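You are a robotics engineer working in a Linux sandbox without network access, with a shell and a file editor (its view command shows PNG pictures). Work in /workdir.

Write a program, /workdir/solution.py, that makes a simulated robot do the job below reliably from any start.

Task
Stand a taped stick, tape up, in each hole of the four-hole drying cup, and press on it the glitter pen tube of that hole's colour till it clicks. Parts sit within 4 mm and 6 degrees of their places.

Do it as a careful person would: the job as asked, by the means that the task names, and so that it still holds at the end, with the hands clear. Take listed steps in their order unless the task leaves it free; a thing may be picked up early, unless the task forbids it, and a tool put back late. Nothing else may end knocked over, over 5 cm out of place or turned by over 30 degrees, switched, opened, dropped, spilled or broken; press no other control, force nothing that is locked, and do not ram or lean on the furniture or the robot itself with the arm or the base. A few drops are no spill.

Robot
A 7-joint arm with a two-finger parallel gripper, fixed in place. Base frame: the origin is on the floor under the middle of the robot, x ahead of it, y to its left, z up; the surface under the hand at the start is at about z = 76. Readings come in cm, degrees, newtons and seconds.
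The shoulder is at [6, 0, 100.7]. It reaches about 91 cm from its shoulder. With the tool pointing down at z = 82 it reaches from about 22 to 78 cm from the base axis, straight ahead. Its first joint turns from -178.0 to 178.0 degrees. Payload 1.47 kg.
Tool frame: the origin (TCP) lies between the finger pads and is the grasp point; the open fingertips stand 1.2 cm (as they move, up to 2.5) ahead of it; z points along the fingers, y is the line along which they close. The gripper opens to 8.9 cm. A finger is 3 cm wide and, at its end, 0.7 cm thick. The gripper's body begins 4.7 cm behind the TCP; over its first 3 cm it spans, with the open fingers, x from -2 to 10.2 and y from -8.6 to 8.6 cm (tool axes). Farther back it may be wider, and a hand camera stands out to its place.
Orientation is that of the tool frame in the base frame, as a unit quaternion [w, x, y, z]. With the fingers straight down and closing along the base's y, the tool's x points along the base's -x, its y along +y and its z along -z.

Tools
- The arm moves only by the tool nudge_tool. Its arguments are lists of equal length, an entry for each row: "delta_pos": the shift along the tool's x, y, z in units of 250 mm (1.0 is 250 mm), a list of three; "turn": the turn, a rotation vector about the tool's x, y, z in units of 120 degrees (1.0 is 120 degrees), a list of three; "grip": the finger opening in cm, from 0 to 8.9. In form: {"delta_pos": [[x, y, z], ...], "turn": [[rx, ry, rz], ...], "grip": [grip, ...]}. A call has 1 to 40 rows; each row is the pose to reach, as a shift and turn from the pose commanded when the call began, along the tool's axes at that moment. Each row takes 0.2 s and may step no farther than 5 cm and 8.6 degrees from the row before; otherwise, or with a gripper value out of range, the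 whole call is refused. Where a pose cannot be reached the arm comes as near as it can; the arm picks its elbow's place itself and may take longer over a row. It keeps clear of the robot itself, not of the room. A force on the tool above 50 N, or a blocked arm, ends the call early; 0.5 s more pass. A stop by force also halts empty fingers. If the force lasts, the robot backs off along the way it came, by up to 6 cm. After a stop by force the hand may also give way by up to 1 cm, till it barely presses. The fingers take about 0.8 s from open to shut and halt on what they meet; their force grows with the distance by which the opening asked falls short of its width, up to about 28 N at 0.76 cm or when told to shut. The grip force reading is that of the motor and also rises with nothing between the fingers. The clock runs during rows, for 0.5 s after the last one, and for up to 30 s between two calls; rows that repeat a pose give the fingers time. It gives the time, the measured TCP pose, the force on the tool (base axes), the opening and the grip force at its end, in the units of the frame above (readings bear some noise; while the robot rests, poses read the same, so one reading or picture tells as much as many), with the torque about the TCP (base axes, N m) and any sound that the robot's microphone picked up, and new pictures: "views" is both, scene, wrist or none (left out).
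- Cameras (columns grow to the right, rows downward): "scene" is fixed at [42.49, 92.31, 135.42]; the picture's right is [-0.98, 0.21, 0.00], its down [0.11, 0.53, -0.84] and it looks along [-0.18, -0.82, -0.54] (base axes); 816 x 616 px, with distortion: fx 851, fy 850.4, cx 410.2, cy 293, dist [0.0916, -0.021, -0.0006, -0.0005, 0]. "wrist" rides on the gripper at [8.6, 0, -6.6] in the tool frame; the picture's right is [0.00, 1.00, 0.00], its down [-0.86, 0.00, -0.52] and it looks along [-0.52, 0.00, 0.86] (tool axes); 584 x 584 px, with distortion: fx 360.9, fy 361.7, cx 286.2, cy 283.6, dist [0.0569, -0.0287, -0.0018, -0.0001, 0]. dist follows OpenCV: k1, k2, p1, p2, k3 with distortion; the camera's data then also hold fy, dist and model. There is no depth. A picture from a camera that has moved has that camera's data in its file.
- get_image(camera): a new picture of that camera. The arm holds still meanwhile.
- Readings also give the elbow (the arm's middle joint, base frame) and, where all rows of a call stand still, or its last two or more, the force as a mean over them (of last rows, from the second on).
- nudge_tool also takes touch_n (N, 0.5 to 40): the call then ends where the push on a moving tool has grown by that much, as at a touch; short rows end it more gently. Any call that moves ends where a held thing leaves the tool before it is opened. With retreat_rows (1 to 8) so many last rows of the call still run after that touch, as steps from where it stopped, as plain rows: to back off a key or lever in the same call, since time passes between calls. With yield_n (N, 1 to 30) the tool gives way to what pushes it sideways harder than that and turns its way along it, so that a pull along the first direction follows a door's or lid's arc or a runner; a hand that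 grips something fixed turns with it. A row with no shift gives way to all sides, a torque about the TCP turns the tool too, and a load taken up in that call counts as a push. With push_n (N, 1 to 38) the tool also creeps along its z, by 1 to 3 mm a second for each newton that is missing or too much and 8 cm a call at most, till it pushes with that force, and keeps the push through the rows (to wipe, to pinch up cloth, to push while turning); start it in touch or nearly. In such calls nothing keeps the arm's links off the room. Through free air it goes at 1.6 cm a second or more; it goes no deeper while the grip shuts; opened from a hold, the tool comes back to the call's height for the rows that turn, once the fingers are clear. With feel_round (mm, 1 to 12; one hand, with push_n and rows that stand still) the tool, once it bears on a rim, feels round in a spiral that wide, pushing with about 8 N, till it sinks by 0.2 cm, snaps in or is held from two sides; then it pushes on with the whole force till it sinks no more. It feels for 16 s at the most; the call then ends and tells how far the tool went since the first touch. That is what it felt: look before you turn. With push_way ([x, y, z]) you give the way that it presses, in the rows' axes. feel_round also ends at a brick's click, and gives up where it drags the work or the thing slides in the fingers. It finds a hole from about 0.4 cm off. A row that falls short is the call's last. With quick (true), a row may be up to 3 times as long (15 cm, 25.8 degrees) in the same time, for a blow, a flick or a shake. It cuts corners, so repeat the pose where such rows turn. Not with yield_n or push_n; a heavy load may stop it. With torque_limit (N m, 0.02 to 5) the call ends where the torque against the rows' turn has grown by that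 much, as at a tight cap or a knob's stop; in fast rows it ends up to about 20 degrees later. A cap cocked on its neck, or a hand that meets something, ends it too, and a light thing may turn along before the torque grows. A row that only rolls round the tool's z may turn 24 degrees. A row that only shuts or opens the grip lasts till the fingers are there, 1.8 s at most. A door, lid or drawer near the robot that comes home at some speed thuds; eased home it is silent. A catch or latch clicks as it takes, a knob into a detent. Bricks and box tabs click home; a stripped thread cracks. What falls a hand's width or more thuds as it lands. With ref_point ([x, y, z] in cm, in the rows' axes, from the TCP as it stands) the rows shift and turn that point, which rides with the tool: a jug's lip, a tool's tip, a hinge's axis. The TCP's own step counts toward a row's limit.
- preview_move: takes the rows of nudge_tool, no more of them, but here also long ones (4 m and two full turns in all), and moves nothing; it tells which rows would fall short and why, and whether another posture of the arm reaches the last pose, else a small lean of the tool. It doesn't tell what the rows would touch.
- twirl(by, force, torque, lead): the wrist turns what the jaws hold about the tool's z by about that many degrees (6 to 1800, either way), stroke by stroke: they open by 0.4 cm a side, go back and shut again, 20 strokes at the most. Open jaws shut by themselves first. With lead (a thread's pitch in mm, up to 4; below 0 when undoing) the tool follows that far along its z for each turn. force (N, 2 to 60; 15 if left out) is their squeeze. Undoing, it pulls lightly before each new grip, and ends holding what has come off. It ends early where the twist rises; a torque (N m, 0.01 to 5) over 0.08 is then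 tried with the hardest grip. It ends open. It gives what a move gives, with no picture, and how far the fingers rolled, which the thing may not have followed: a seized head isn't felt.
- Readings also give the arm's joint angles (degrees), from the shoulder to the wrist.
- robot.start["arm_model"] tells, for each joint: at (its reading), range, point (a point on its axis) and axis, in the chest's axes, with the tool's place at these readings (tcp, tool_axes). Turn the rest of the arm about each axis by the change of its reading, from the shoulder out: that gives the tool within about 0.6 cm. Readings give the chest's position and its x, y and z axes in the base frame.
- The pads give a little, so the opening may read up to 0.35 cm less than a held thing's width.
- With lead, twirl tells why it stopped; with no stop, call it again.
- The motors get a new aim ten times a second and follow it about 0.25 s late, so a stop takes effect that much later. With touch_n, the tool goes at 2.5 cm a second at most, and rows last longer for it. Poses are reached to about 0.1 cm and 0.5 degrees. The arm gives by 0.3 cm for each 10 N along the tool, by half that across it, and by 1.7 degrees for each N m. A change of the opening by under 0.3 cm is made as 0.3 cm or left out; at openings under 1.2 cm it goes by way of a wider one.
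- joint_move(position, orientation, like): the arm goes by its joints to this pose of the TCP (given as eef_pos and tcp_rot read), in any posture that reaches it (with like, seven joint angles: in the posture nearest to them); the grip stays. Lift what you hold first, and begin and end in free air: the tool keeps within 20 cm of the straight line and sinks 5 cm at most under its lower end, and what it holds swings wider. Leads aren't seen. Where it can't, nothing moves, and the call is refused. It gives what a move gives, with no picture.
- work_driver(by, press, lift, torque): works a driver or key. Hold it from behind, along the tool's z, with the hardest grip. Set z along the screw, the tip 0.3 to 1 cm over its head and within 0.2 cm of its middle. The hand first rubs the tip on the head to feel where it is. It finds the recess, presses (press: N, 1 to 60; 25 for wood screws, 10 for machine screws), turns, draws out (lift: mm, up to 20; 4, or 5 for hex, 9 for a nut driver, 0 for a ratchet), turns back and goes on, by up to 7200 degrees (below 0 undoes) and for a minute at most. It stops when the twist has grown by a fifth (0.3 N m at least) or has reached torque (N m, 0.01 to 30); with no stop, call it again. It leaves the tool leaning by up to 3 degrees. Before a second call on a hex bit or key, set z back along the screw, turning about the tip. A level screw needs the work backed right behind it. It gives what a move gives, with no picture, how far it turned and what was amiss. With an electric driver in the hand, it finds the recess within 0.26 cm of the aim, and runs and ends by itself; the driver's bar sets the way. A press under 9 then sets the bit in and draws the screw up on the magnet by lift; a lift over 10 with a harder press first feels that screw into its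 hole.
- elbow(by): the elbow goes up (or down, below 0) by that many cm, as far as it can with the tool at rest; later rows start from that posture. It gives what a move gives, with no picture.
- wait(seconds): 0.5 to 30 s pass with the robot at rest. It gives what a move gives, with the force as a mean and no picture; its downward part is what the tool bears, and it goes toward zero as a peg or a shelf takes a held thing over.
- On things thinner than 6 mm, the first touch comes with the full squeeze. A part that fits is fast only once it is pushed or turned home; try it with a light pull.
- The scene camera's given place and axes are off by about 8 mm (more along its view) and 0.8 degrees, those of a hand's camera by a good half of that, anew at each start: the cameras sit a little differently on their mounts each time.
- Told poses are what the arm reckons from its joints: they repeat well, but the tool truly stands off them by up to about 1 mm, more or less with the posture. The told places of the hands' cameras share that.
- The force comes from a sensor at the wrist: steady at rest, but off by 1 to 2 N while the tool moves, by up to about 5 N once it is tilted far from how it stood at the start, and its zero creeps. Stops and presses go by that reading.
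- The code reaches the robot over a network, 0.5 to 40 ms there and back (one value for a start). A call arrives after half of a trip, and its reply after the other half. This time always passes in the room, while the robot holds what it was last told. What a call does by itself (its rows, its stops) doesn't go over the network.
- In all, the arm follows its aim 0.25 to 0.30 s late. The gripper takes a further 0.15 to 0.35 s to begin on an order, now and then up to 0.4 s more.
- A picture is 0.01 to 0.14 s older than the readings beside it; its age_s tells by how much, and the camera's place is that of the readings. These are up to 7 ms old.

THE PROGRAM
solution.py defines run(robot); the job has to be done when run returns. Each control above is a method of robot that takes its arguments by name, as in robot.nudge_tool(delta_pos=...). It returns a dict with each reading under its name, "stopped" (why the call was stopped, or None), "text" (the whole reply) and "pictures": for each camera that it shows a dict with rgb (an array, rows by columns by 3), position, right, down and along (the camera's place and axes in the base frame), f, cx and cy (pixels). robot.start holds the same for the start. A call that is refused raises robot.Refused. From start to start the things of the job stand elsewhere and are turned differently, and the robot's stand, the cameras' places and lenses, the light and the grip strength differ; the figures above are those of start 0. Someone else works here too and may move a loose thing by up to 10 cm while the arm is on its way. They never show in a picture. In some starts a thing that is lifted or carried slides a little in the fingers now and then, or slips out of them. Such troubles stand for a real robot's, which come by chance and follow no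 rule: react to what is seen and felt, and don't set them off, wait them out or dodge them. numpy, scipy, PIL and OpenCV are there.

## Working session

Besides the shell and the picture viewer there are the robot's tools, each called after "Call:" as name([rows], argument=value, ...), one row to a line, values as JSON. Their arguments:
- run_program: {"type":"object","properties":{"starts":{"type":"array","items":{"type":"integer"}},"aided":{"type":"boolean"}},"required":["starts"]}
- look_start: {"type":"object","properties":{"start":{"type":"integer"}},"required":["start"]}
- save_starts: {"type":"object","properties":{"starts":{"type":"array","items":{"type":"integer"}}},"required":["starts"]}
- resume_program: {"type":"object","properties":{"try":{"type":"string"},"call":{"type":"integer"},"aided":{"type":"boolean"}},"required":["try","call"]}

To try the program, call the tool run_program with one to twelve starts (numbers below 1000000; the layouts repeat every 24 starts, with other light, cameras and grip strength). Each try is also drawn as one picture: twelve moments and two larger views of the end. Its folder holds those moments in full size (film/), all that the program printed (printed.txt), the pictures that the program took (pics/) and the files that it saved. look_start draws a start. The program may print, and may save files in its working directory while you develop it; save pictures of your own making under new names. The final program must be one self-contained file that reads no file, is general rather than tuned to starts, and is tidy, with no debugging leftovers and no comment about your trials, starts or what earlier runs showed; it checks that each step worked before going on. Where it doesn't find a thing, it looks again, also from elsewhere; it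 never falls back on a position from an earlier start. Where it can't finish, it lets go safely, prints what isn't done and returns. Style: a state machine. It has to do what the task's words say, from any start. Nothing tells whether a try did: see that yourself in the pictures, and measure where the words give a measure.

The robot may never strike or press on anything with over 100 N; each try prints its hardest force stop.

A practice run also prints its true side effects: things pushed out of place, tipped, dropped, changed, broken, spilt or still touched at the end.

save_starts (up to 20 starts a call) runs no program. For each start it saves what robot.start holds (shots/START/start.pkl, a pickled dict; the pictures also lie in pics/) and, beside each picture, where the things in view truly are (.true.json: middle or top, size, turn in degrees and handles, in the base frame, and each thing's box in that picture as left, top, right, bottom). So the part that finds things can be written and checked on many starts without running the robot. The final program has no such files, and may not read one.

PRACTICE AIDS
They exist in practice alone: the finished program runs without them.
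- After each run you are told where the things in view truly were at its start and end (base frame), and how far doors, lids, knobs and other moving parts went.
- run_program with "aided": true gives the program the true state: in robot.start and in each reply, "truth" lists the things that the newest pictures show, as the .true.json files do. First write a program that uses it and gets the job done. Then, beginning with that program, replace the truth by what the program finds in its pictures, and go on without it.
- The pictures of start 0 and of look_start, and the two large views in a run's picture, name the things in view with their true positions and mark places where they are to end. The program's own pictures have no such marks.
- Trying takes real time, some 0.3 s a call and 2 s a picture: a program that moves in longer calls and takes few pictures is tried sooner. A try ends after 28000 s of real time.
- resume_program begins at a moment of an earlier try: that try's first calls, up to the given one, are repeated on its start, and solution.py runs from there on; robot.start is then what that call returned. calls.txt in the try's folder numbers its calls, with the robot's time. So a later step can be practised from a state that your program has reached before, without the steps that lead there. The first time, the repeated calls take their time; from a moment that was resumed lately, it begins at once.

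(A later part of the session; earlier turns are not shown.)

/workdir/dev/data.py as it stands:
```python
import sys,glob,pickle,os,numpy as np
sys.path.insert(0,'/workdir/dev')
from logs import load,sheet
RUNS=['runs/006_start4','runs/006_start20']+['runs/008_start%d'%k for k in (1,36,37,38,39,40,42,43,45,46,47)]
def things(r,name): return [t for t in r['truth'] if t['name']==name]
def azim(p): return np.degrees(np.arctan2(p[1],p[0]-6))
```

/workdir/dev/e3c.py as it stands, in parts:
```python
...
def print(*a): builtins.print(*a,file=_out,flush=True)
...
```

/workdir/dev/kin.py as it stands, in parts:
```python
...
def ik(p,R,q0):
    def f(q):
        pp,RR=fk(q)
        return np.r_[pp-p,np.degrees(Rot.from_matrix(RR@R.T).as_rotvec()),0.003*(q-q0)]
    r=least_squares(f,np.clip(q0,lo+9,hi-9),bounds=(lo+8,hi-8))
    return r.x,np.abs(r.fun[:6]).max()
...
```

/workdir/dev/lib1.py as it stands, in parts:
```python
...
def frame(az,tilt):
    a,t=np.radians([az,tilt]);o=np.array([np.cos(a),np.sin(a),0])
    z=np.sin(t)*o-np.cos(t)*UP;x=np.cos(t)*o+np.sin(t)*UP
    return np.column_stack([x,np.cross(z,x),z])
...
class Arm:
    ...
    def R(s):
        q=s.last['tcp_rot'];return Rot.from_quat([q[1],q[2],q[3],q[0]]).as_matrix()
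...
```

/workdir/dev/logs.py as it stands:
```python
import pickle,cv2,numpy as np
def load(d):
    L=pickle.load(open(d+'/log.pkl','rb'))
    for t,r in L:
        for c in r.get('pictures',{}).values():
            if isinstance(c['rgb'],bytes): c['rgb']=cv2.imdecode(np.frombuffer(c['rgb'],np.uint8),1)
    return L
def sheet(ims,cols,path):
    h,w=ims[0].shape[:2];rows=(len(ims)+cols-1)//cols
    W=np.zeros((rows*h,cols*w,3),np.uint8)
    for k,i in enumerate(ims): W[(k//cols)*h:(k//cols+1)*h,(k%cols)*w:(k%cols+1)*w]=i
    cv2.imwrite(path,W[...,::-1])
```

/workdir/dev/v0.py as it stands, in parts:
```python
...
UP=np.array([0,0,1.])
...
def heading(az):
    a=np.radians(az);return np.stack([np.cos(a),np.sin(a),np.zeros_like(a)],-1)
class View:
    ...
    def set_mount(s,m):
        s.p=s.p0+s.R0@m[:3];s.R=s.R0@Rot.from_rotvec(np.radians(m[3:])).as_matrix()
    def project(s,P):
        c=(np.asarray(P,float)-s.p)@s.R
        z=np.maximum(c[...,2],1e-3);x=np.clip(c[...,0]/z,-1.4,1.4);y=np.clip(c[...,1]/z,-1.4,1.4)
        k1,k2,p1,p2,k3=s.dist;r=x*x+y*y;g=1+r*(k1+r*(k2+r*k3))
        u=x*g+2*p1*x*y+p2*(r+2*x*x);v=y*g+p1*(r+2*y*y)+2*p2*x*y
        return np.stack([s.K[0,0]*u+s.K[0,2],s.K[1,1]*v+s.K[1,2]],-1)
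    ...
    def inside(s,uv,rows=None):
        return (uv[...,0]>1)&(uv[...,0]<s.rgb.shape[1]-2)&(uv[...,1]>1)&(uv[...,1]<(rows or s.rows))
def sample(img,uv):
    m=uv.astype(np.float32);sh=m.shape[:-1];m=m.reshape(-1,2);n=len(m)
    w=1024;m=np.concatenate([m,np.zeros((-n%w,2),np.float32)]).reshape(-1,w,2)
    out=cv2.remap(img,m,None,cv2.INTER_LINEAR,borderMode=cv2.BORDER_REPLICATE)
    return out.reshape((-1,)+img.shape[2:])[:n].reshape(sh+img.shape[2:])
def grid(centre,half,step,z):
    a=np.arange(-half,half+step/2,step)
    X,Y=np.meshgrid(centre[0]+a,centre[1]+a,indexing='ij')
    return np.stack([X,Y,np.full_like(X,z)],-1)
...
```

View /workdir/tmp/a.png

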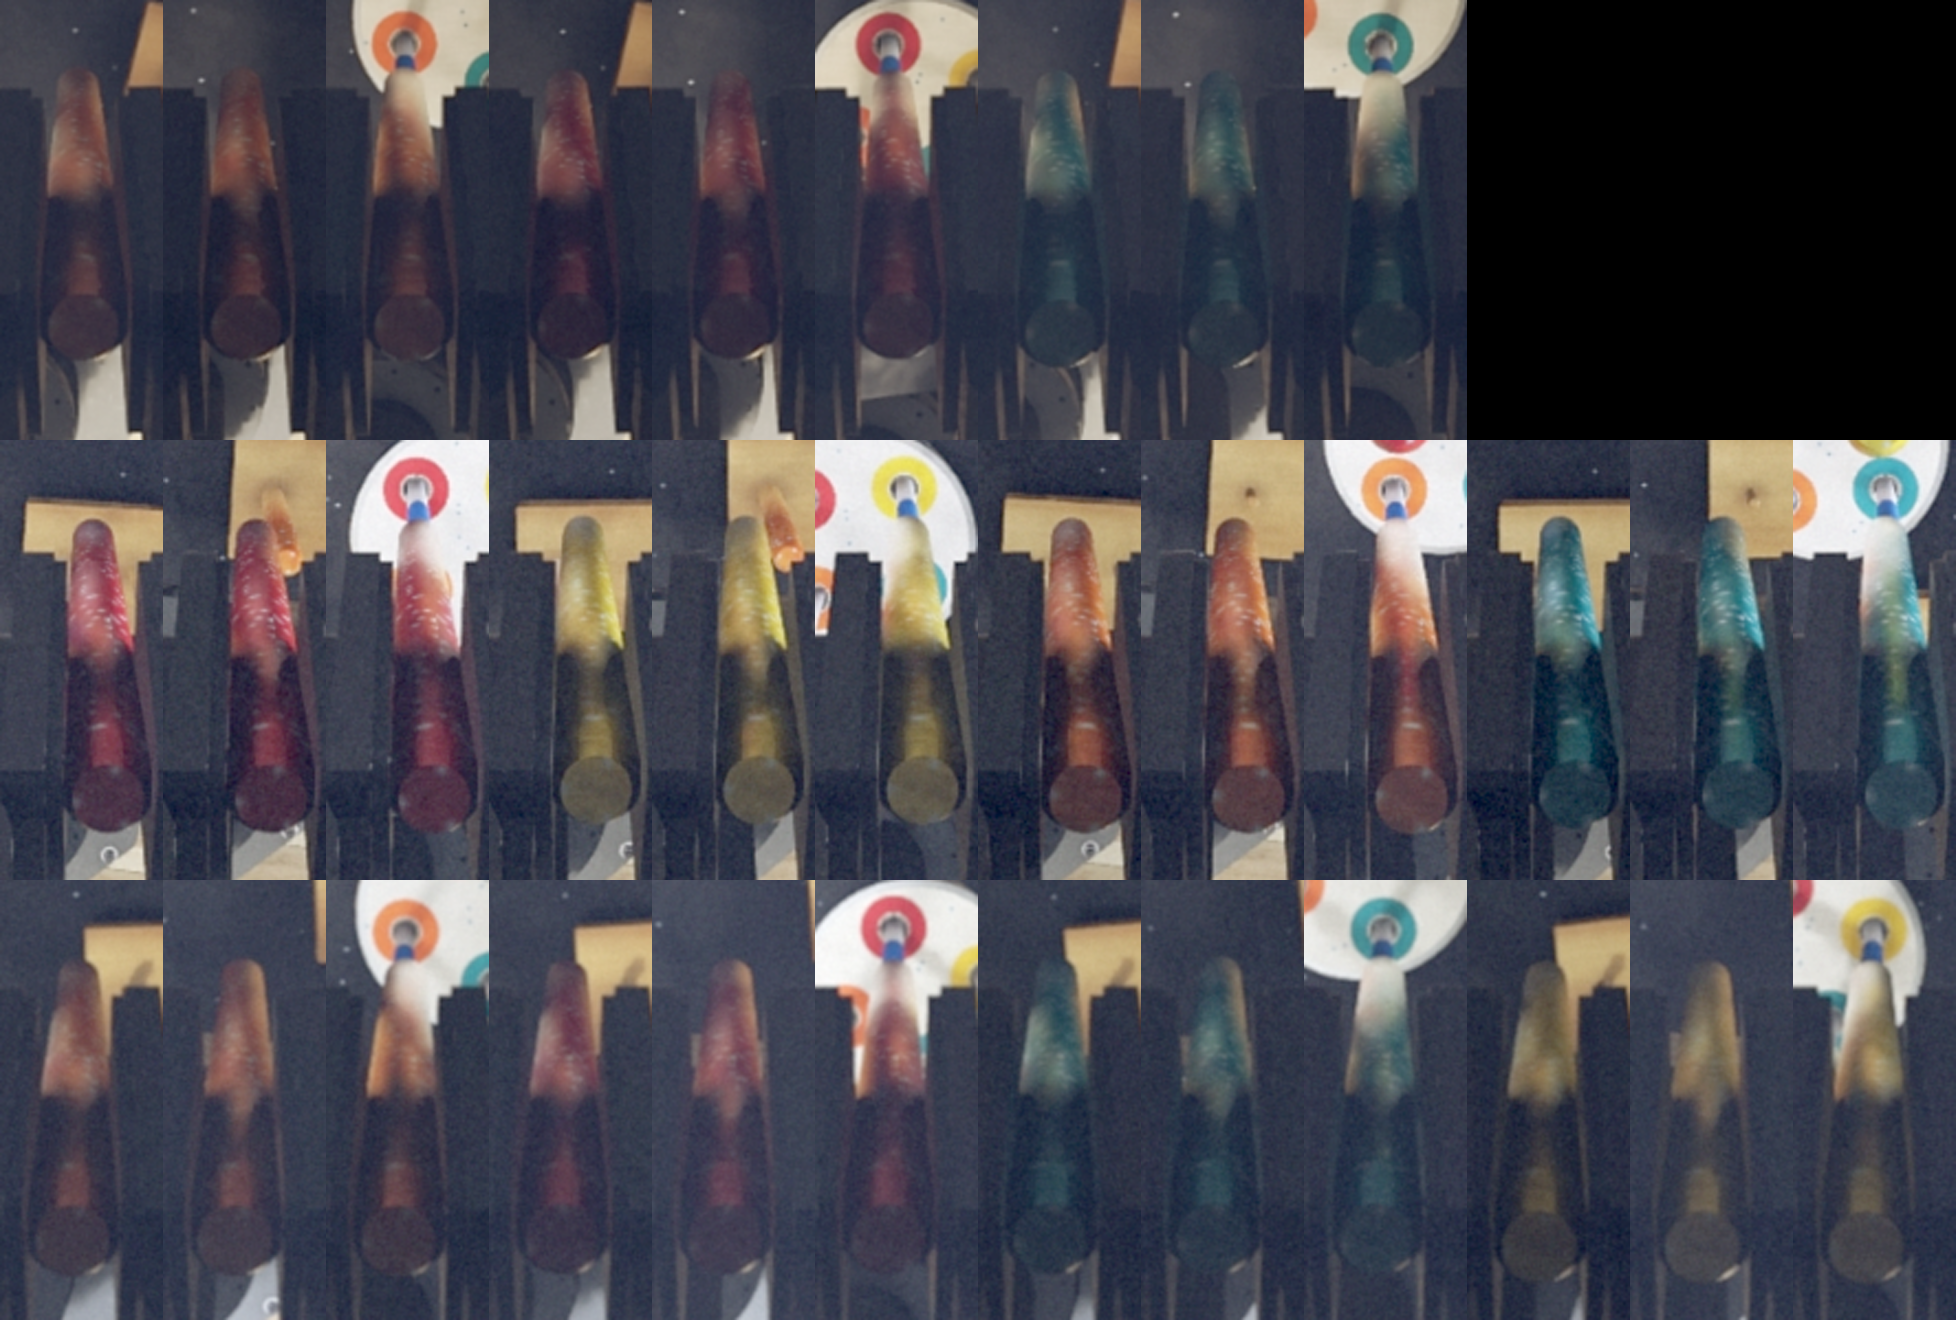

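```bash
cd /workdir; cat > dev/v1.py <<'E'
from v0 import *
def unit(a): return a/np.linalg.norm(a,axis=-1,keepdims=True)
def outline(v,tip,top,r):
    """points of a rod's silhouette, their place along it (0 tip..1 top), outward normals in the picture"""
    ax=unit(top-tip);side=unit(np.cross(ax,(tip+top)/2-v.p));m=np.cross(side,ax)
    ends=v.project(np.array([tip,top]))
    if (v.project(top+r*m)-ends[1])@(ends[1]-ends[0])<0: m=-m
    span=np.linalg.norm(ends[1]-ends[0]);n=int(np.clip(span/3,1,40))
    t=(np.arange(n)+.5)/n;a=np.radians(np.linspace(0,180,13))[:,None]
    T=np.r_[t,np.ones(13),t[::-1],np.zeros(13)]
    off=np.concatenate([np.tile(side,(n,1)),np.cos(a)*side+np.sin(a)*m,np.tile(-side,(n,1)),-np.cos(a)*side-np.sin(a)*m])
    P=tip+T[:,None]*(top-tip)+r*off
    uv=v.project(P);d=np.roll(uv,-1,0)-np.roll(uv,1,0);N=unit(d[:,::-1]*[1,-1])
    N*=np.sign((N*(uv-ends.mean(0))).sum())
    return P,T,N
def edge_strength(v,P,N,rows=None,soft=30):
    uv=v.project(P)
    d=np.linalg.norm(sample(v.soft,uv+1.3*N)-sample(v.soft,uv-1.3*N),axis=-1)
    return d/(d+soft)*v.inside(uv,rows)
def shifts(reach,step):
    a=np.arange(-reach,reach+step/2,step);return np.stack(np.meshgrid(a,a,indexing='ij'),-1).reshape(-1,2)
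def best_shift(score,reach):
    best=np.zeros(2)
    for reach,step in ((reach,.06),(.06,.015)):
        S=best+shifts(reach,step);s=score(S);best=S[s.argmax()]
    return best,s.max()
def fit_standing(views,top,length,r,reach=.6):
    O=[outline(v,top-length*UP,top,r) for v in views]
    def score(S):
        D=np.c_[S,np.zeros(len(S))][:,None]
        return np.mean([(edge_strength(v,P[T>0]+D,N[T>0],400)).mean(1) for v,(P,T,N) in zip(views,O)],0)
    d,s=best_shift(score,reach);return top+[*d,0],s
def fit_tip(v,tip,top,r,reach=1.,part=.3):
    P,T,N=outline(v,tip,top,r);k=T<part
    def score(S):
        D=np.c_[S,np.zeros(len(S))][:,None]*(1-T[k])[:,None]
        e=edge_strength(v,P[k]+D,N[k],580,15);cap=T[k]==0
        return .6*e[:,cap].mean(1)+.4*e[:,~cap].mean(1)
    d,s=best_shift(score,reach);return tip+[*d,0],s
def fit_slide(v,tip,top,r):
    P,T,N=outline(v,tip,top,r)
    a=heading(np.arange(0,360,10.));P=top+r*a;N=unit(v.project(P)-v.project(top))
    S=np.arange(-2,.5,.04);e=edge_strength(v,P+S[:,None,None]*UP,N,580,8).mean(1)
    return S[e.argmax()],e.max(),np.median(e)
E
cat >> dev/data.py <<'E'
import cv2
from v0 import View
M=pickle.load(open('/workdir/tmp/mounts.pkl','rb'))
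def view(d,r):
    v=View(r['pictures']['wrist']);v.set_mount(M[d][:6]);v.soft=cv2.GaussianBlur(v.rgb,(0,0),.7);return v
E
cat > /tmp/a.py <<'E'
import sys;sys.path.insert(0,'dev')
from data import *
from v1 import *
np.set_printoptions(precision=2,suppress=True,linewidth=220)
rng=np.random.default_rng(0)
for d in RUNS:
    L=load(d);out={'S':[],'T':[]};tips={'S':[],'T':[]}
    bias=M[d][6:8]-[things(r,'four-hole drying cup') for t,r in L if things(r,'four-hole drying cup')][0][0]['centre'][:2]
    n=0
    for i,(t,r) in enumerate(L):
        if t=='look':
            stick=n<4;n+=1;name,half,rad,ln=('taped stick',8.25,.35,3) if stick else ('glitter pen tube',7,.6,6)
            c=min([np.array(x['centre']) for x in things(r,name)],key=lambda c:np.linalg.norm((c-L[i+3][1]['eef_pos'])[:2]));top=c+half*UP
            g=top+[*rng.uniform(-.4,.4,2),0]
            a,s=fit_standing([view(d,r)],g,ln,rad);b,s2=fit_standing([view(d,L[i+1][1])],g,ln,rad)
            out['S' if stick else 'T'].append([*(a-top)[:2],s,*(b-top)[:2],s2]);res=[]
            grip=np.array(L[i+4][1]['eef_pos'])-top
        if t in('carry','carry2','hover') and r['width']>.4:
            p=np.array(r['eef_pos']);top=p+UP*1.2;v=view(d,r)
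            tip,s=fit_tip(v,top-2*half*UP,top,.3 if stick else .6)
            o=unit(np.array([*v.R[:2,1],0]))*-1;e=tip-p
            res+=[e@o,e@np.cross(UP,o),s]
            if t=='hover': tips['S' if stick else 'T'].append(res+list(fit_slide(v,top-2*half*UP,top,rad)))
    print(d,'bias',bias)
    for k in 'ST':
        o=np.array(out[k]);print('  ',k,'look',o[:,:2].mean(0),o[:,:2].std(0),o[:,2].min().round(2),'close',o[:,3:5].mean(0),o[:,3:5].std(0),o[:,5].min().round(2))
    if d in RUNS[:4]+RUNS[10:11]:
      for k in 'ST': print(np.array(tips[k]))
E
python /tmp/a.py
```

```text
runs/006_start4 bias [-0.03 -0.02]
   S look [ 0.01 -0.06] [0.04 0.03] 0.75 close [0.09 0.02] [0.03 0.03] 0.72
   T look [-0.02 -0.04] [0.03 0.03] 0.38 close [ 0.05 -0.04] [0.03 0.01] 0.54
[[-0.08 -0.1   0.8  -0.07 -0.    0.75  0.28 -0.04  0.84  0.48  0.27  0.13]
 [-0.04 -0.13  0.79 -0.09 -0.03  0.76  0.16 -0.02  0.77  0.    0.28  0.15]
 [-0.04 -0.02  0.8  -0.03 -0.03  0.74  0.34  0.22  0.82  0.48  0.3   0.16]
 [-0.08 -0.04  0.8  -0.12 -0.05  0.75  0.14  0.07  0.8   0.08  0.29  0.16]]
[[-0.02 -0.06  0.51 -1.02 -0.23  0.41 -0.02 -0.01  0.69  0.48  0.35  0.26]
 [-0.14 -0.11  0.46 -1.34 -0.3   0.45 -1.15 -0.15  0.69 -0.32  0.42  0.26]
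 [-0.91 -0.25  0.49 -1.38 -0.32  0.39 -0.16 -0.08  0.76 -0.16  0.28  0.21]]
runs/006_start20 bias [ 0.08 -0.03]
   S look [0.19 0.05] [0.02 0.01] 0.78 close [0.21 0.09] [0.03 0.03] 0.73
   T look [ 0.14 -0.06] [0.02 0.03] 0.56 close [0.26 0.01] [0.01 0.03] 0.64
[[ 0.14 -0.08  0.87  0.12 -0.04  0.86  0.5  -0.04  0.87 -0.2   0.25  0.19]
 [ 0.01 -0.08  0.87  0.04 -0.01  0.86  0.37  0.1   0.85  0.36  0.27  0.21]
 [ 0.06 -0.09  0.88  0.05 -0.1   0.86  0.52 -0.09  0.84 -0.32  0.25  0.18]
 [ 0.1  -0.05  0.88  0.15 -0.02  0.87  0.5   0.12  0.86 -1.    0.28  0.23]]
[[ 0.22 -0.01  0.73  0.11 -0.09  0.64  0.09 -0.03  0.68 -0.6   0.48  0.35]
 [ 0.14 -0.05  0.67 -0.71 -0.21  0.57 -0.94 -0.11  0.76 -0.48  0.35  0.28]
 [ 0.05 -0.08  0.66  0.04 -0.13  0.59  0.06 -0.11  0.83  0.48  0.33  0.28]
 [ 0.13 -0.07  0.66  0.1  -0.1   0.61  0.07 -0.12  0.73 -0.44  0.4   0.33]]
runs/008_start1 bias [-0.01 -0.03]
   S look [-0.06 -0.11] [0.02 0.06] 0.69 close [0.06 0.1 ] [0.02 0.04] 0.67
   T look [-0.17 -0.04] [0.05 0.03] 0.53 close [0.14 0.07] [0.05 0.04] 0.57
[[ 0.14  0.01  0.79  0.05  0.04  0.88  0.39 -0.02  0.82 -0.4   0.27  0.2 ]
 [ 0.17  0.03  0.79  0.18  0.08  0.86  0.5   0.03  0.84  0.4   0.29  0.22]
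 [ 0.07  0.03  0.81  0.11  0.02  0.87  0.37  0.03  0.83 -0.16  0.26  0.2 ]
 [ 0.04  0.01  0.85  0.04  0.04  0.87  0.45  0.04  0.85 -0.44  0.26  0.2 ]]
[[-0.02  0.1   0.69  0.01  0.1   0.71  0.03  0.12  0.7  -0.44  0.39  0.32]
 [-0.02  0.17  0.63  0.1   0.05  0.69  0.13  0.06  0.79 -0.04  0.38  0.3 ]
 [-1.11 -0.14  0.58  0.17  0.1   0.7  -0.98  0.06  0.78 -0.08  0.45  0.33]
 [ 0.1   0.06  0.65  0.14  0.04  0.74  0.08  0.06  0.73 -0.92  0.38  0.32]]
runs/008_start36 bias [-0.01 -0.05]
   S look [-0.01  0.01] [0.03 0.03] 0.74 close [-0.01  0.05] [0.02 0.02] 0.78
   T look [-0.09 -0.05] [0.02 0.08] 0.57 close [0.04 0.06] [0.03 0.04] 0.61
[[ 0.15  0.04  0.9   0.13  0.02  0.89  0.44  0.08  0.86  0.44  0.36  0.3 ]
 [-0.07  0.07  0.89 -0.12  0.05  0.9   0.17  0.07  0.87  0.08  0.34  0.3 ]
 [-0.05  0.09  0.89 -0.04  0.06  0.9   0.35  0.05  0.88 -0.2   0.35  0.31]
 [ 0.15 -0.01  0.9   0.09  0.01  0.89  0.37  0.05  0.86 -0.4   0.39  0.33]]
[[ 0.06  0.06  0.83  0.06  0.02  0.74 -1.    0.22  0.78 -0.68  0.46  0.38]
 [ 0.13 -0.05  0.77  0.13 -0.05  0.75 -1.03 -0.21  0.74 -0.56  0.55  0.41]
 [-0.01  0.02  0.82 -0.01  0.04  0.76  0.07  0.01  0.73 -0.48  0.54  0.4 ]
 [ 0.14  0.04  0.85  0.07  0.02  0.64  0.08  0.05  0.73 -0.44  0.45  0.37]]
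runs/008_start37 bias [-0.04  0.04]
   S look [-0.08  0.02] [0.03 0.03] 0.79 close [-0.01  0.07] [0.03 0.03] 0.76
   T look [-0.1   0.07] [0.03 0.01] 0.6 close [0.05 0.09] [0.01 0.01] 0.61
runs/008_start38 bias [ 0.04 -0.03]
   S look [ 0.04 -0.06] [0.02 0.02] 0.79 close [ 0.11 -0.04] [0.03 0.01] 0.73
   T look [-0.   -0.11] [0.04 0.03] 0.44 close [ 0.14 -0.09] [0.02 0.02] 0.51
runs/008_start39 bias [ 0.1  -0.06]
   S look [ 0.13 -0.02] [0.03 0.06] 0.8 close [ 0.1  -0.01] [0.03 0.02] 0.73
   T look [ 0.11 -0.06] [0.05 0.06] 0.5 close [ 0.09 -0.09] [0.03 0.02] 0.59
runs/008_start40 bias [ 0.06 -0.05]
   S look [ 0.03 -0.03] [0.02 0.03] 0.78 close [0.06 0.04] [0.03 0.03] 0.68
   T look [-0.01 -0.03] [0.02 0.02] 0.61 close [0.16 0.06] [0.03 0.03] 0.59
runs/008_start42 bias [-0.08  0.09]
   S look [-0.04  0.04] [0.02 0.04] 0.79 close [-0.06  0.08] [0.05 0.04] 0.75
   T look [-0.07  0.06] [0.02 0.01] 0.55 close [0.06 0.09] [0.01 0.02] 0.59
runs/008_start43 bias [ 0.02 -0.04]
   S look [-0.02 -0.02] [0.02 0.03] 0.79 close [-0.02  0.01] [0.04 0.03] 0.79
   T look [-0.06 -0.01] [0.04 0.05] 0.62 close [0.08 0.07] [0.04 0.02] 0.67
runs/008_start45 bias [ 0.11 -0.15]
   S look [ 0.08 -0.19] [0.01 0.02] 0.78 close [ 0.08 -0.17] [0.02 0.01] 0.73
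   T look [-0.01 -0.19] [0.03 0.03] 0.6 close [ 0.04 -0.17] [0.04 0.03] 0.61
[[-0.15 -0.1   0.84 -0.07 -0.07  0.82  0.26 -0.14  0.85  0.32  0.23  0.18]
 [-0.12 -0.13  0.86 -0.07 -0.1   0.83  0.23 -0.13  0.83  0.36  0.24  0.19]
 [-0.03 -0.12  0.86 -0.05 -0.08  0.81  0.3  -0.08  0.85  0.12  0.27  0.21]
 [-0.1  -0.04  0.86 -0.07 -0.08  0.82  0.3  -0.05  0.85 -1.48  0.24  0.19]]
[[-0.13 -0.12  0.65 -0.12 -0.15  0.62 -0.08 -0.34  0.71 -1.64  0.34  0.27]
 [-0.13 -0.07  0.63 -0.11 -0.11  0.57 -1.27 -0.1   0.79 -1.68  0.31  0.26]
 [ 0.04 -0.07  0.57 -0.77 -0.22  0.49  0.1  -0.06  0.78 -0.48  0.3   0.26]
 [-0.18 -0.04  0.65 -0.21 -0.13  0.55 -0.21 -0.09  0.79 -1.36  0.36  0.28]]
runs/008_start46 bias [-0.01  0.11]
   S look [-0.05 -0.  ] [0.02 0.01] 0.8 close [0.03 0.07] [0.03 0.03] 0.75
   T look [-0.13 -0.  ] [0.03 0.02] 0.55 close [0.02 0.06] [0.02 0.03] 0.6
runs/008_start47 bias [ 0.01 -0.04]
   S look [ 0.09 -0.01] [0.03 0.04] 0.77 close [0.1  0.03] [0.03 0.03] 0.77
   T look [ 0.03 -0.04] [0.04 0.02] 0.59 close [ 0.17 -0.01] [0.03 0.02] 0.64
```

```bash
cd /workdir; cat > /tmp/a.py <<'E'
import sys,pickle,numpy as np,glob
np.set_printoptions(precision=2,suppress=True,linewidth=220)
for d in sorted(glob.glob('runs/00[678]*')):
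    L=pickle.load(open(d+'/log.pkl','rb'));s=[];seq=[]
    for i,(tag,r) in enumerate(L):
        if tag=='shut':
            if seq: s.append(np.abs(np.array(seq)-seq[0]).max())
            seq=[]
        if tag in('shut','lift','lift2','carry','carry2','side','above','hover','fix') and r['width']>.4:
            name,half=('taped stick',8.25) if r['width']<1 else ('glitter pen tube',7)
            p=np.array(r['eef_pos']);T=[t for t in r['truth'] if t['name']==name]
            if not T: continue
            t=min(T,key=lambda t:np.linalg.norm(np.array(t['centre'])-p+[0,0,half-1.2]))
            q=r['tcp_rot'];w,x,y,z=q;zx,zy=2*(x*z+w*y),2*(y*z-w*x);o=np.array([zx,zy,0]);o/=np.linalg.norm(o)
            dd=np.array(t['centre'])-p;seq.append([dd@o,dd@[-o[1],o[0],0],dd[2]+half])
    print(d[5:],np.array(s))
for d in ('runs/008_start40','runs/008_start38','runs/006_start4'):
    L=pickle.load(open(d+'/log.pkl','rb'))
    k=[i for i,(t,r) in enumerate(L) if 'thud' in r['text']][0]
    for t,r in L[k-2:k+3]:
        print(t,r['clock'],r['eef_pos'],r['width'],r['grasp_force'],r['stopped'],[(x['centre'],x['tilt']) for x in r['truth'] if 'glitter' in x['name'] and x['centre'][2]<98])
    print([(x['centre'],x['yaw']) for x in r['truth'] if 'peg' in x['name'] or 'drying' in x['name']])
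E
python /tmp/a.py
```

```text
006_start20 [0.14 0.11 0.12 0.1  0.08 0.06 0.09]
006_start4 [0.1  0.09 0.13 0.08 0.1  0.07 0.11]
007_start24 [0.09 0.2  0.08 0.11 0.11 0.1  0.1 ]
007_start25 [0.08 0.1  0.11 0.1  0.08 0.07 0.1 ]
007_start26 [0.11 0.1  0.11 0.1  0.1  0.1  0.07]
007_start27 [0.09 0.12 0.07 0.09 0.07 0.08 0.07]
007_start28 [0.1  0.08 0.11 0.11 0.07 0.05 0.1 ]
007_start29 [0.1  0.1  0.09 0.07 0.08 0.09 0.09]
007_start30 [0.12 0.07 0.09 0.08 0.06 0.11 0.06]
007_start31 [0.11 0.11 0.08 0.08 0.09 0.08 0.09]
007_start32 [0.12 0.1  0.11 0.1  0.1  0.11 0.06]
007_start33 [0.09 0.28 0.14 0.08 0.09 0.08 0.09]
007_start34 [0.08 0.09 0.12 0.08 0.09 0.08 0.08]
007_start35 [0.1  0.09 0.1  0.1  0.14 0.08 0.11]
008_start1 [0.1  0.09 0.08 0.14 0.15 0.12 0.1 ]
008_start36 [0.1  0.09 0.1  0.1  0.09 0.06 0.09]
008_start37 [0.11 0.09 0.09 0.1  0.09 0.07 0.06]
008_start38 [0.13 0.08 0.07 0.12 0.06 0.07 0.06]
008_start39 [0.09 0.21 0.09 0.12 0.07 0.06 0.09]
008_start40 [0.14 0.09 0.15 0.1  0.12 0.14 0.07]
008_start41 []
008_start42 [0.11 0.09 0.09 0.09 0.07 0.06 0.09]
008_start43 [0.1  0.11 0.08 0.09 0.05 0.14 0.12]
008_start45 [0.12 0.09 0.13 0.11 0.06 0.09 0.12]
008_start46 [0.1  0.1  0.1  0.09 0.08 0.09 0.06]
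008_start47 [0.11 0.1  0.08 0.07 0.12 0.08 0.08]
shut 230.9 [75.95, 22.31, 90.54] 1.19 20.7 None [([76.0, 22.3, 84.8], 1)]
lift 232.4 [75.94, 22.29, 95.02] 1.15 20.5 None [([76.0, 22.3, 89.3], 1)]
lift2 234.6 [72.64, 21.31, 109.83] 0.32 2.1 None [([72.6, 21.3, 88.5], 0)]
carry 234.9 [72.66, 21.3, 109.93] 0.0 16.9 stopped in row 1: the held thing left the tool; the commanded pose is now the measured one [([72.5, 21.3, 85.1], 0)]
wait 237.3 [72.66, 21.29, 109.91] 0.0 17.5 None [([72.5, 21.3, 84.8], 0)]
[([56.0, 39.7, 81.6], -7.0), ([70.4, 25.2, 78.3], -26.0)]
lift 146.3 [70.91, 23.02, 95.07] 1.2 27.9 None [([73.8, 15.1, 84.8], 0), ([71.0, 23.0, 89.3], 0), ([75.2, 11.1, 84.8], 0), ([72.4, 19.0, 84.8], 0)]
lift2 149.2 [70.87, 23.05, 110.02] 1.2 28.4 None [([73.8, 15.1, 84.8], 0), ([75.2, 11.1, 84.8], 0), ([72.4, 19.0, 84.8], 0)]
carry 151.0 [62.75, 25.56, 110.0] 0.0 23.0 stopped in row 4: the held thing left the tool; the commanded pose is now the measured one [([73.8, 15.1, 84.8], 0), ([73.2, 31.3, 77.3], 88), ([75.2, 11.1, 84.8], 0), ([72.4, 19.0, 84.8], 0)]
wait 151.5 [62.76, 25.57, 110.01] 0.0 22.6 stopped in row 1: the held thing left the tool; the commanded pose is now the measured one [([73.8, 15.1, 84.8], 0), ([73.4, 30.9, 77.0], 86), ([75.2, 11.1, 84.8], 0), ([72.4, 19.0, 84.8], 0)]
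lost 153.0 [60.63, 24.6, 113.97] 5.96 0.0 None [([73.8, 15.1, 84.8], 0), ([73.4, 30.9, 77.0], 86), ([75.2, 11.1, 84.8], 0), ([72.4, 19.0, 84.8], 0)]
[([55.9, 31.5, 81.6], 50.0), ([73.1, 17.1, 78.3], -70.0)]
lift 257.3 [63.08, 21.26, 95.13] 1.2 25.3 None [([63.1, 21.2, 89.4], 0)]
lift2 259.6 [63.04, 21.3, 109.99] 1.2 24.9 None []
carry 260.9 [61.16, 28.55, 109.97] 0.0 19.7 stopped in row 4: the held thing left the tool; the commanded pose is now the measured one [([54.5, 27.7, 76.7], 90)]
end 261.6 [61.16, 28.55, 109.96] 0.0 20.4 None [([55.0, 27.8, 76.6], 90)]
[([58.0, 39.8, 81.6], 106.0), ([64.0, 19.3, 78.3], -64.0)]
```

```bash
cd /workdir; for k in 007_start24 007_start33 008_start39; do grep -A1 -E "^[0-9]+ (lift|carry|carry2|hover) " runs/$k/out.txt | grep "in hand" | sed -n 5,8p; echo; done; cat runs/007_start33/out.txt | sed -n 36,62p | cut -c1-170
```

```text
        in hand: out 0.03 side 0.07 top 1.30 tilt 0 [81.2, 97.7]
        in hand: out 0.07 side 0.06 top 1.24 tilt 0 [96.2, 112.7]
        in hand: out 0.05 side 0.06 top 1.16 tilt 0 [96.2, 112.7]
        in hand: out 0.07 side 0.04 top 1.13 tilt 0 [88.4, 104.9]
grep: runs/007_start24/out.txt: No such file or directory
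grep: runs/007_start33/out.txt: No such file or directory
cat: runs/007_start33/out.txt: No such file or directory
```

```bash
cd /workdir; cat > /tmp/a.py <<'E'
import sys,pickle,numpy as np,glob
np.set_printoptions(precision=2,suppress=True,linewidth=220)
for d in ('runs/007_start24','runs/007_start33','runs/008_start39'):
    L=pickle.load(open(d+'/log.pkl','rb'));n=0
    for i,(tag,r) in enumerate(L):
        if tag=='shut': n+=1
        if n==2 and tag in('shut','lift','lift2','carry','carry2','side','above','hover','fix') and r['width']>.4:
            name,half=('taped stick',8.25) if r['width']<1 else ('glitter pen tube',7)
            p=np.array(r['eef_pos']);T=[t for t in r['truth'] if t['name']==name]
            t=min(T,key=lambda t:np.linalg.norm(np.array(t['centre'])-p+[0,0,half-1.2]))
            q=r['tcp_rot'];w,x,y,z=q;zx,zy=2*(x*z+w*y),2*(y*z-w*x);o=np.array([zx,zy,0]);o/=np.linalg.norm(o)
            dd=np.array(t['centre'])-p;print(d,tag,np.array([dd@o,dd@[-o[1],o[0],0],dd[2]+half]),t['tilt'],r['width'],r['grasp_force'])
E
python /tmp/a.py
```

```text
runs/007_start24 shut [0.05 0.   1.37] 0 0.72 25.4
runs/007_start24 lift [ 0.03 -0.03  1.32] 0 0.72 25.6
runs/007_start24 lift2 [0.02 0.03 1.31] 0 0.72 25.6
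runs/007_start24 carry [ 0.01 -0.01  1.35] 0 0.72 26.1
runs/007_start24 carry2 [ 0.04 -0.04  1.28] 0 0.72 26.2
runs/007_start24 side [ 0.01 -0.01  1.34] 0 0.72 26.0
runs/007_start24 above [-0.03 -0.03  1.28] 0 0.72 26.5
runs/007_start24 hover [0.03 0.03 1.17] 0 0.68 26.0
runs/007_start24 fix [-0.04 -0.03  1.2 ] 0 0.68 26.4
runs/007_start33 shut [-0.12  0.09  1.27] 0 0.73 27.3
runs/007_start33 lift [-0.12  0.01  1.21] 0 0.73 28.3
runs/007_start33 lift2 [-0.1   0.04  1.3 ] 0 0.73 27.9
runs/007_start33 carry [-0.11  0.05  1.29] 0 0.73 28.1
runs/007_start33 carry2 [-0.2   0.04  1.26] 0 0.73 27.8
runs/007_start33 side [-0.18  0.01  1.11] 0 0.66 27.9
runs/007_start33 above [-0.1   0.04  1.17] 0 0.66 27.8
runs/007_start33 hover [-0.12  0.07  0.99] 0 0.66 28.0
runs/007_start33 fix [-0.14  0.02  1.02] 0 0.66 27.6
runs/008_start39 shut [0.03 0.1  1.34] 0 0.68 20.3
runs/008_start39 lift [0.03 0.07 1.3 ] 0 0.68 20.9
runs/008_start39 lift2 [0.02 0.08 1.17] 0 0.68 21.1
runs/008_start39 carry [0.07 0.06 1.24] 0 0.68 21.0
runs/008_start39 carry2 [0.05 0.06 1.16] 0 0.68 21.1
runs/008_start39 side [0.12 0.06 1.24] 0 0.68 20.9
runs/008_start39 above [0.03 0.11 1.19] 0 0.68 20.8
runs/008_start39 hover [0.07 0.04 1.13] 0 0.68 21.0
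runs/008_start39 fix [0.08 0.08 1.21] 0 0.68 21.0
```

```bash
cd /workdir; cat > dev/v2.py <<'E'
from v1 import *
def balance(v,black,white):
    c=(v.soft-black)/(white-black)*100
    v.col=np.dstack([c[...,0]-(c[...,1]+c[...,2])/2,(c[...,1]-c[...,2])*.866,c.mean(2)*.6]).astype(np.float32)
def hue(c): return np.degrees(np.arctan2(c[...,1],c[...,0]))
def wrap(a): return (a+180)%360-180
def tint(c,centre,half,chroma=10):
    return np.clip((half-np.abs(wrap(hue(c)-centre)))/8+.5,0,1)*np.clip(np.hypot(c[...,0],c[...,1])/chroma-.5,0,1)
def standing_map(views,G,heights,flank,gate):
    tot=np.zeros(G.shape[:2]);cnt=np.zeros(G.shape[:2])
    for v in views:
        side=flank*unit(np.cross(G-v.p,UP));g=gate(v.col).astype(np.float32)
        for z in heights:
            P=G+z*UP;uv=v.project(P);w=v.project(P+side)-uv;ok=v.inside(uv)
            c=sample(v.col,uv)
            ridge=np.minimum(*[np.linalg.norm(c-sample(v.col,uv+s*w),axis=-1) for s in(1,-1)])
            tot+=ok*sample(g,uv)*ridge/(ridge+10);cnt+=ok
    return tot/np.maximum(cnt,3*len(heights))
def peaks(S,G,n,apart=2.):
    S=S.copy();out=[]
    for _ in range(n):
        i=np.unravel_index(S.argmax(),S.shape);out.append((S[i],G[i]));S[np.linalg.norm(G-G[i],axis=-1)<apart]=0
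    return out
E
cat > /tmp/a.py <<'E'
import sys,time;sys.path.insert(0,'dev')
from data import *
from v2 import *
np.set_printoptions(precision=2,suppress=True,linewidth=220)
for d in RUNS:
    L=load(d);V=[view(d,r) for t,r in L[:10] if t in('survey','calib','mid')];cup=M[d][6:9];v=V[4]
    W=np.median(sample(v.rgb,v.project(np.array([*cup[:2],LID])+heading(np.arange(0,360,20.)))),0)
    B=np.percentile(v.rgb.reshape(-1,3),.5,axis=0)
    for v in V: balance(v,B,W)
    G=grid(cup,40,.25,0);t0=time.time();print(d)
    for name,hs,fl,gate in(('taped stick',(90.6,91.6,92.6),.8,lambda c:tint(c,-140,25,20)),('glitter pen tube',(85,87,89,90.3,91.5),1.1,lambda c:np.maximum(tint(c,25,45),tint(c,170,25)))):
        S=standing_map(V,G,hs,fl,gate);T=np.array([t['centre'][:2] for _,r in L[:10] for t in things(r,name)])
        print('   ',' '.join('%.2f(%.1f)'%(s,np.linalg.norm(T-p[:2],axis=1).min()) for s,p in peaks(S,G,6)),'%.1fs'%(time.time()-t0))
E
python /tmp/a.py
```

```text
runs/006_start4
    0.92(0.0) 0.91(0.1) 0.89(0.2) 0.89(0.2) 0.50(24.1) 0.32(22.3) 0.4s
    0.70(14.1) 0.70(0.4) 0.68(28.8) 0.67(0.2) 0.67(16.3) 0.66(32.1) 0.9s
runs/006_start20
    0.89(0.1) 0.89(0.1) 0.87(0.2) 0.59(0.2) 0.34(25.2) 0.29(26.7) 0.3s
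    0.76(0.5) 0.73(0.4) 0.68(11.6) 0.65(14.6) 0.65(0.3) 0.64(1.7) 0.9s
runs/008_start1
    0.92(0.1) 0.92(0.3) 0.91(0.0) 0.59(0.1) 0.27(36.8) 0.27(34.1) 0.4s
    0.81(18.5) 0.75(14.7) 0.73(18.2) 0.72(0.3) 0.70(0.1) 0.62(28.2) 0.9s
runs/008_start36
    0.86(0.1) 0.86(0.1) 0.81(0.2) 0.48(0.2) 0.29(29.5) 0.28(27.3) 0.3s
    0.71(0.2) 0.70(12.1) 0.68(15.6) 0.65(11.7) 0.64(1.1) 0.63(0.2) 0.9s
runs/008_start37
    0.88(0.1) 0.88(0.0) 0.87(0.1) 0.68(0.3) 0.29(20.7) 0.19(22.9) 0.3s
    0.74(0.1) 0.72(0.3) 0.72(0.1) 0.71(20.1) 0.69(18.1) 0.66(1.7) 0.9s
runs/008_start38
    0.91(0.2) 0.91(0.2) 0.90(0.1) 0.88(0.3) 0.27(28.2) 0.20(24.8) 0.3s
    0.78(0.4) 0.77(0.3) 0.73(0.3) 0.71(29.1) 0.67(16.5) 0.67(18.7) 0.9s
runs/008_start39
    0.90(0.2) 0.90(0.1) 0.90(0.2) 0.60(0.1) 0.30(26.6) 0.28(31.1) 0.4s
    0.78(0.6) 0.71(0.6) 0.69(14.0) 0.68(0.3) 0.68(10.3) 0.67(0.5) 1.0s
runs/008_start40
    0.91(0.1) 0.90(0.1) 0.89(0.2) 0.81(0.0) 0.29(29.3) 0.22(28.5) 0.4s
    0.75(0.3) 0.75(0.6) 0.68(0.6) 0.62(15.7) 0.62(0.5) 0.61(31.6) 1.0s
runs/008_start42
    0.88(0.2) 0.88(0.4) 0.87(0.1) 0.59(0.3) 0.29(29.4) 0.22(27.4) 0.4s
    0.63(19.7) 0.63(16.0) 0.61(16.3) 0.61(35.7) 0.60(0.1) 0.60(19.5) 0.9s
runs/008_start43
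    0.89(0.2) 0.88(0.2) 0.88(0.1) 0.59(0.0) 0.29(21.5) 0.27(26.0) 0.4s
    0.71(0.4) 0.68(0.2) 0.68(14.6) 0.67(16.5) 0.66(0.9) 0.66(0.3) 0.9s
runs/008_start45
    0.87(0.1) 0.86(0.1) 0.82(0.2) 0.75(0.1) 0.36(24.0) 0.20(22.4) 0.4s
    0.71(0.6) 0.69(13.0) 0.65(15.3) 0.64(14.5) 0.62(12.4) 0.60(0.2) 1.0s
runs/008_start46
    0.87(0.1) 0.87(0.1) 0.87(0.2) 0.84(0.2) 0.29(18.0) 0.18(16.8) 0.4s
    0.76(0.7) 0.74(0.5) 0.73(18.7) 0.72(0.8) 0.71(15.5) 0.67(0.2) 1.0s
runs/008_start47
    0.88(0.1) 0.88(0.1) 0.88(0.2) 0.69(0.1) 0.29(16.2) 0.20(14.8) 0.4s
    0.74(0.7) 0.70(0.4) 0.69(11.2) 0.67(13.5) 0.67(0.6) 0.66(0.5) 0.9s
```

```bash
cd /workdir; cat > /tmp/a.py <<'E'
import sys;sys.path.insert(0,'dev')
from kin import *
import lib1
np.set_printoptions(precision=0,suppress=True,linewidth=220)
print(M['range'])
for tilt,z in ((40,112),(50,112),(60,105),(75,92),(90,89),(90,84),(90,98),(90,106),(0,77),(0,95),(0,100),(0,105),(0,110)):
    s=''
    for r in (28,34,40,48,56,64,70,76):
        p=np.array([6+r*np.cos(.8),r*np.sin(.8),z])
        q,e=ik(p,lib1.frame(46,tilt),np.array([46,0,0,110,0,70-tilt,0.]))
        s+=' | %2d %4.1f %4.0f %4.0f %4.0f'%(r,e,q[1],q[3],q[5])
    print(tilt,z,s)
E
python /tmp/a.py; rm -f out.txt
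```

```text
[[-175.0, 175.0], [-116.0, 118.0], [-175.0, 175.0], [-3.0, 181.0], [-175.0, 175.0], [-95.0, 178.0], [-175.0, 175.0]]
40 112  | 28  0.0  -74  156   57 | 34  0.0  -59  152   47 | 40  0.0  -44  146   38 | 48  0.0  -27  135   32 | 56  0.0  -11  121   30 | 64  0.0    4  104   31 | 70  0.0   16   89   35 | 76  0.0   30   68   42
50 112  | 28  0.0  -83  165   49 | 34  0.0  -66  161   35 | 40  0.0  -49  155   24 | 48  0.0  -30  144   16 | 56  0.0  -14  130   13 | 64  0.0    1  114   14 | 70  0.0   13  100   17 | 76  0.0   25   82   22
60 105  | 28  2.8 -108  173   76 | 34  0.1  -91  173   52 | 40  0.0  -46  172   -7 | 48  0.0  -23  159  -15 | 56  0.0   -7  144  -17 | 64  0.0    7  127  -14 | 70  0.0   17  113  -11 | 76  0.0   28   97   -5
75 92  | 28  8.1 -106  173  -87 | 34  4.7   21  173  -87 | 40  0.5   19  173  -87 | 48  0.0   23  160  -78 | 56  0.0   28  145  -68 | 64  0.0   35  129  -59 | 70  0.0   41  115  -51 | 76  0.0   49   99  -43
90 89  | 28  3.8  104  173  -87 | 34  1.4  105  173  -87 | 40  0.0  105  168  -87 | 48  0.0   94  153  -87 | 56  0.0   70  136  -87 | 64  0.0   53  118  -81 | 70  0.0   58  104  -73 | 76  0.0   65   88  -63
90 84  | 28  0.0  104  172  -87 | 34  0.0  105  168  -87 | 40  0.0  104  161  -87 | 48  0.0   97  147  -87 | 56  0.0   82  131  -87 | 64  0.0   62  112  -85 | 70  0.0   67   98  -75 | 76  0.0   74   81  -64
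90 98  | 28  9.3  103  173  -87 | 34  5.0  110  173  -87 | 40  1.6  110  173  -87 | 48  0.0   90  159  -87 | 56  0.0   30  142  -83 | 64  0.0   37  126  -73 | 70  0.0   44  112  -65 | 76  0.0   51   96  -57
90 106  | 28  8.3  -75  173  -87 | 34  3.5   70  173  -87 | 40  1.4   -3  173  -80 | 48  0.0    4  162  -75 | 56  0.0   14  146  -70 | 64  0.0   24  129  -63 | 70  0.0   32  115  -57 | 76  0.0   41   98  -49
0 77  | 28  0.0  -10  167   22 | 34  0.0    1  156   24 | 40  0.0   10  144   27 | 48  0.0   21  126   33 | 56  0.0   33  107   41 | 64  0.0   46   82   51 | 70  0.0   62   55   64 | 76  2.1   79   23   77
0 95  | 28  0.0  -38  153   65 | 34  0.0  -24  143   61 | 40  0.0  -12  133   59 | 48  0.0    3  116   61 | 56  0.0   18   97   65 | 64  0.0   36   70   74 | 70  0.2   62   24   94 | 76  3.5   64   23   90
0 100  | 28  0.0  -40  146   74 | 34  0.0  -27  137   70 | 40  0.0  -14  127   68 | 48  0.0    1  111   69 | 56  0.0   17   90   73 | 64  0.0   36   61   83 | 70  1.1   59   23   98 | 76  4.3   60   23   94
0 105  | 28  0.0  -40  137   82 | 34  0.0  -27  129   78 | 40  0.0  -15  119   76 | 48  0.0    0  103   77 | 56  0.0   17   82   81 | 64  0.0   39   48   93 | 70  2.1   55   23  101 | 76  5.2   57   23   97
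0 110  | 28  0.0  -38  128   90 | 34  0.0  -26  120   86 | 40  0.0  -15  111   84 | 48  0.0    1   94   85 | 56  0.0   18   72   90 | 64  0.5   49   23  108 | 70  3.2   51   23  104 | 76  6.1   53   23  100
```

```bash
cd /workdir; cat > /tmp/a.py <<'E'
import sys,time;sys.path.insert(0,'dev')
from data import *
from v2 import *
np.set_printoptions(precision=2,suppress=True,linewidth=220)
def standing_map(views,G,heights,flank,gate):
    per=[]
    for v in views:
        side=flank*unit(np.cross(G-v.p,UP));g=gate(v.col).astype(np.float32);tot=0;cnt=0
        for z in heights:
            P=G+z*UP;uv=v.project(P);w=v.project(P+side)-uv;ok=v.inside(uv)
            c=sample(v.col,uv);l=c-sample(v.col,uv+w);r=c-sample(v.col,uv-w)
            ridge=np.minimum(np.linalg.norm(l,axis=-1),np.linalg.norm(r,axis=-1))*((l*r).sum(-1)>0)
            tot=tot+ok*sample(g,uv)*np.clip(ridge/20,0,1);cnt=cnt+ok
        per.append(np.where(cnt==len(heights),tot/len(heights),np.nan))
    per=np.array(per);n=np.isfinite(per).sum(0)
    return np.nansum(per,0)/np.maximum(n,3)
ims=[]
for d in RUNS:
    L=load(d);V=[view(d,r) for t,r in L[:10] if t in('survey','calib','mid')];cup=M[d][6:9];v=V[4]
    W=np.median(sample(v.rgb,v.project(np.array([*cup[:2],LID])+heading(np.arange(0,360,20.)))),0)
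    B=np.percentile(v.rgb.reshape(-1,3),.5,axis=0)
    for v in V: balance(v,B,W)
    G=grid(cup,40,.25,0);t0=time.time()
    for name,hs,fl,gate in(('glitter pen tube',(81,83,85,87,89,90.3,91.5),1.1,lambda c:np.maximum(tint(c,25,45),tint(c,170,25))),):
        S=standing_map(V,G,hs,fl,gate);T=np.array([t['centre'][:2] for _,r in L[:10] for t in things(r,name)])
        S[np.linalg.norm(G[...,:2]-cup[:2],axis=-1)<6]=0
        print(d,' '.join('%.2f(%.1f)'%(s,np.linalg.norm(T-p[:2],axis=1).min()) for s,p in peaks(S,G,7)),'%.1fs'%(time.time()-t0))
        ims.append(np.repeat((S*255).astype(np.uint8)[...,None],3,2))
sheet(ims,5,'tmp/a.png')
E
python /tmp/a.py
```

```text
runs/006_start4 0.79(0.2) 0.78(31.8) 0.77(0.2) 0.76(0.2) 0.76(28.6) 0.73(1.0) 0.73(30.5) 0.8s
runs/006_start20 0.96(0.3) 0.82(0.3) 0.81(0.4) 0.70(29.9) 0.59(34.0) 0.59(27.4) 0.56(31.5) 0.8s
runs/008_start1 0.86(0.2) 0.71(0.1) 0.61(32.9) 0.60(28.5) 0.59(27.0) 0.59(35.5) 0.57(0.1) 0.8s
runs/008_start36 0.66(27.6) 0.66(0.2) 0.65(1.1) 0.59(23.6) 0.59(4.2) 0.57(25.4) 0.52(1.4) 0.8s
runs/008_start37 0.83(0.2) 0.82(0.2) 0.73(1.3) 0.64(2.0) 0.60(30.3) 0.59(34.0) 0.57(1.9) 0.8s
runs/008_start38 0.84(0.4) 0.82(0.3) 0.74(37.1) 0.73(32.1) 0.72(35.5) 0.70(0.2) 0.65(29.6) 0.8s
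runs/008_start39 0.95(0.4) 0.78(0.3) 0.73(32.9) 0.72(0.6) 0.67(33.3) 0.67(25.6) 0.65(0.5) 0.9s
runs/008_start40 0.84(0.2) 0.82(0.3) 0.73(0.3) 0.67(29.6) 0.66(28.6) 0.63(26.6) 0.62(26.6) 0.9s
runs/008_start42 0.76(35.7) 0.72(0.2) 0.62(0.5) 0.58(33.2) 0.58(28.2) 0.51(27.3) 0.50(30.1) 0.9s
runs/008_start43 0.87(0.4) 0.83(0.3) 0.82(0.4) 0.66(0.3) 0.63(1.9) 0.63(26.3) 0.58(1.7) 0.9s
runs/008_start45 0.92(0.6) 0.71(0.4) 0.71(28.0) 0.67(22.8) 0.66(0.5) 0.59(31.3) 0.51(24.5) 0.9s
runs/008_start46 0.83(0.4) 0.75(1.9) 0.75(0.3) 0.73(1.3) 0.67(0.1) 0.59(29.3) 0.56(27.5) 0.9s
runs/008_start47 0.88(0.3) 0.82(0.3) 0.74(0.4) 0.71(0.3) 0.53(1.9) 0.47(25.5) 0.47(28.1) 0.9s
```

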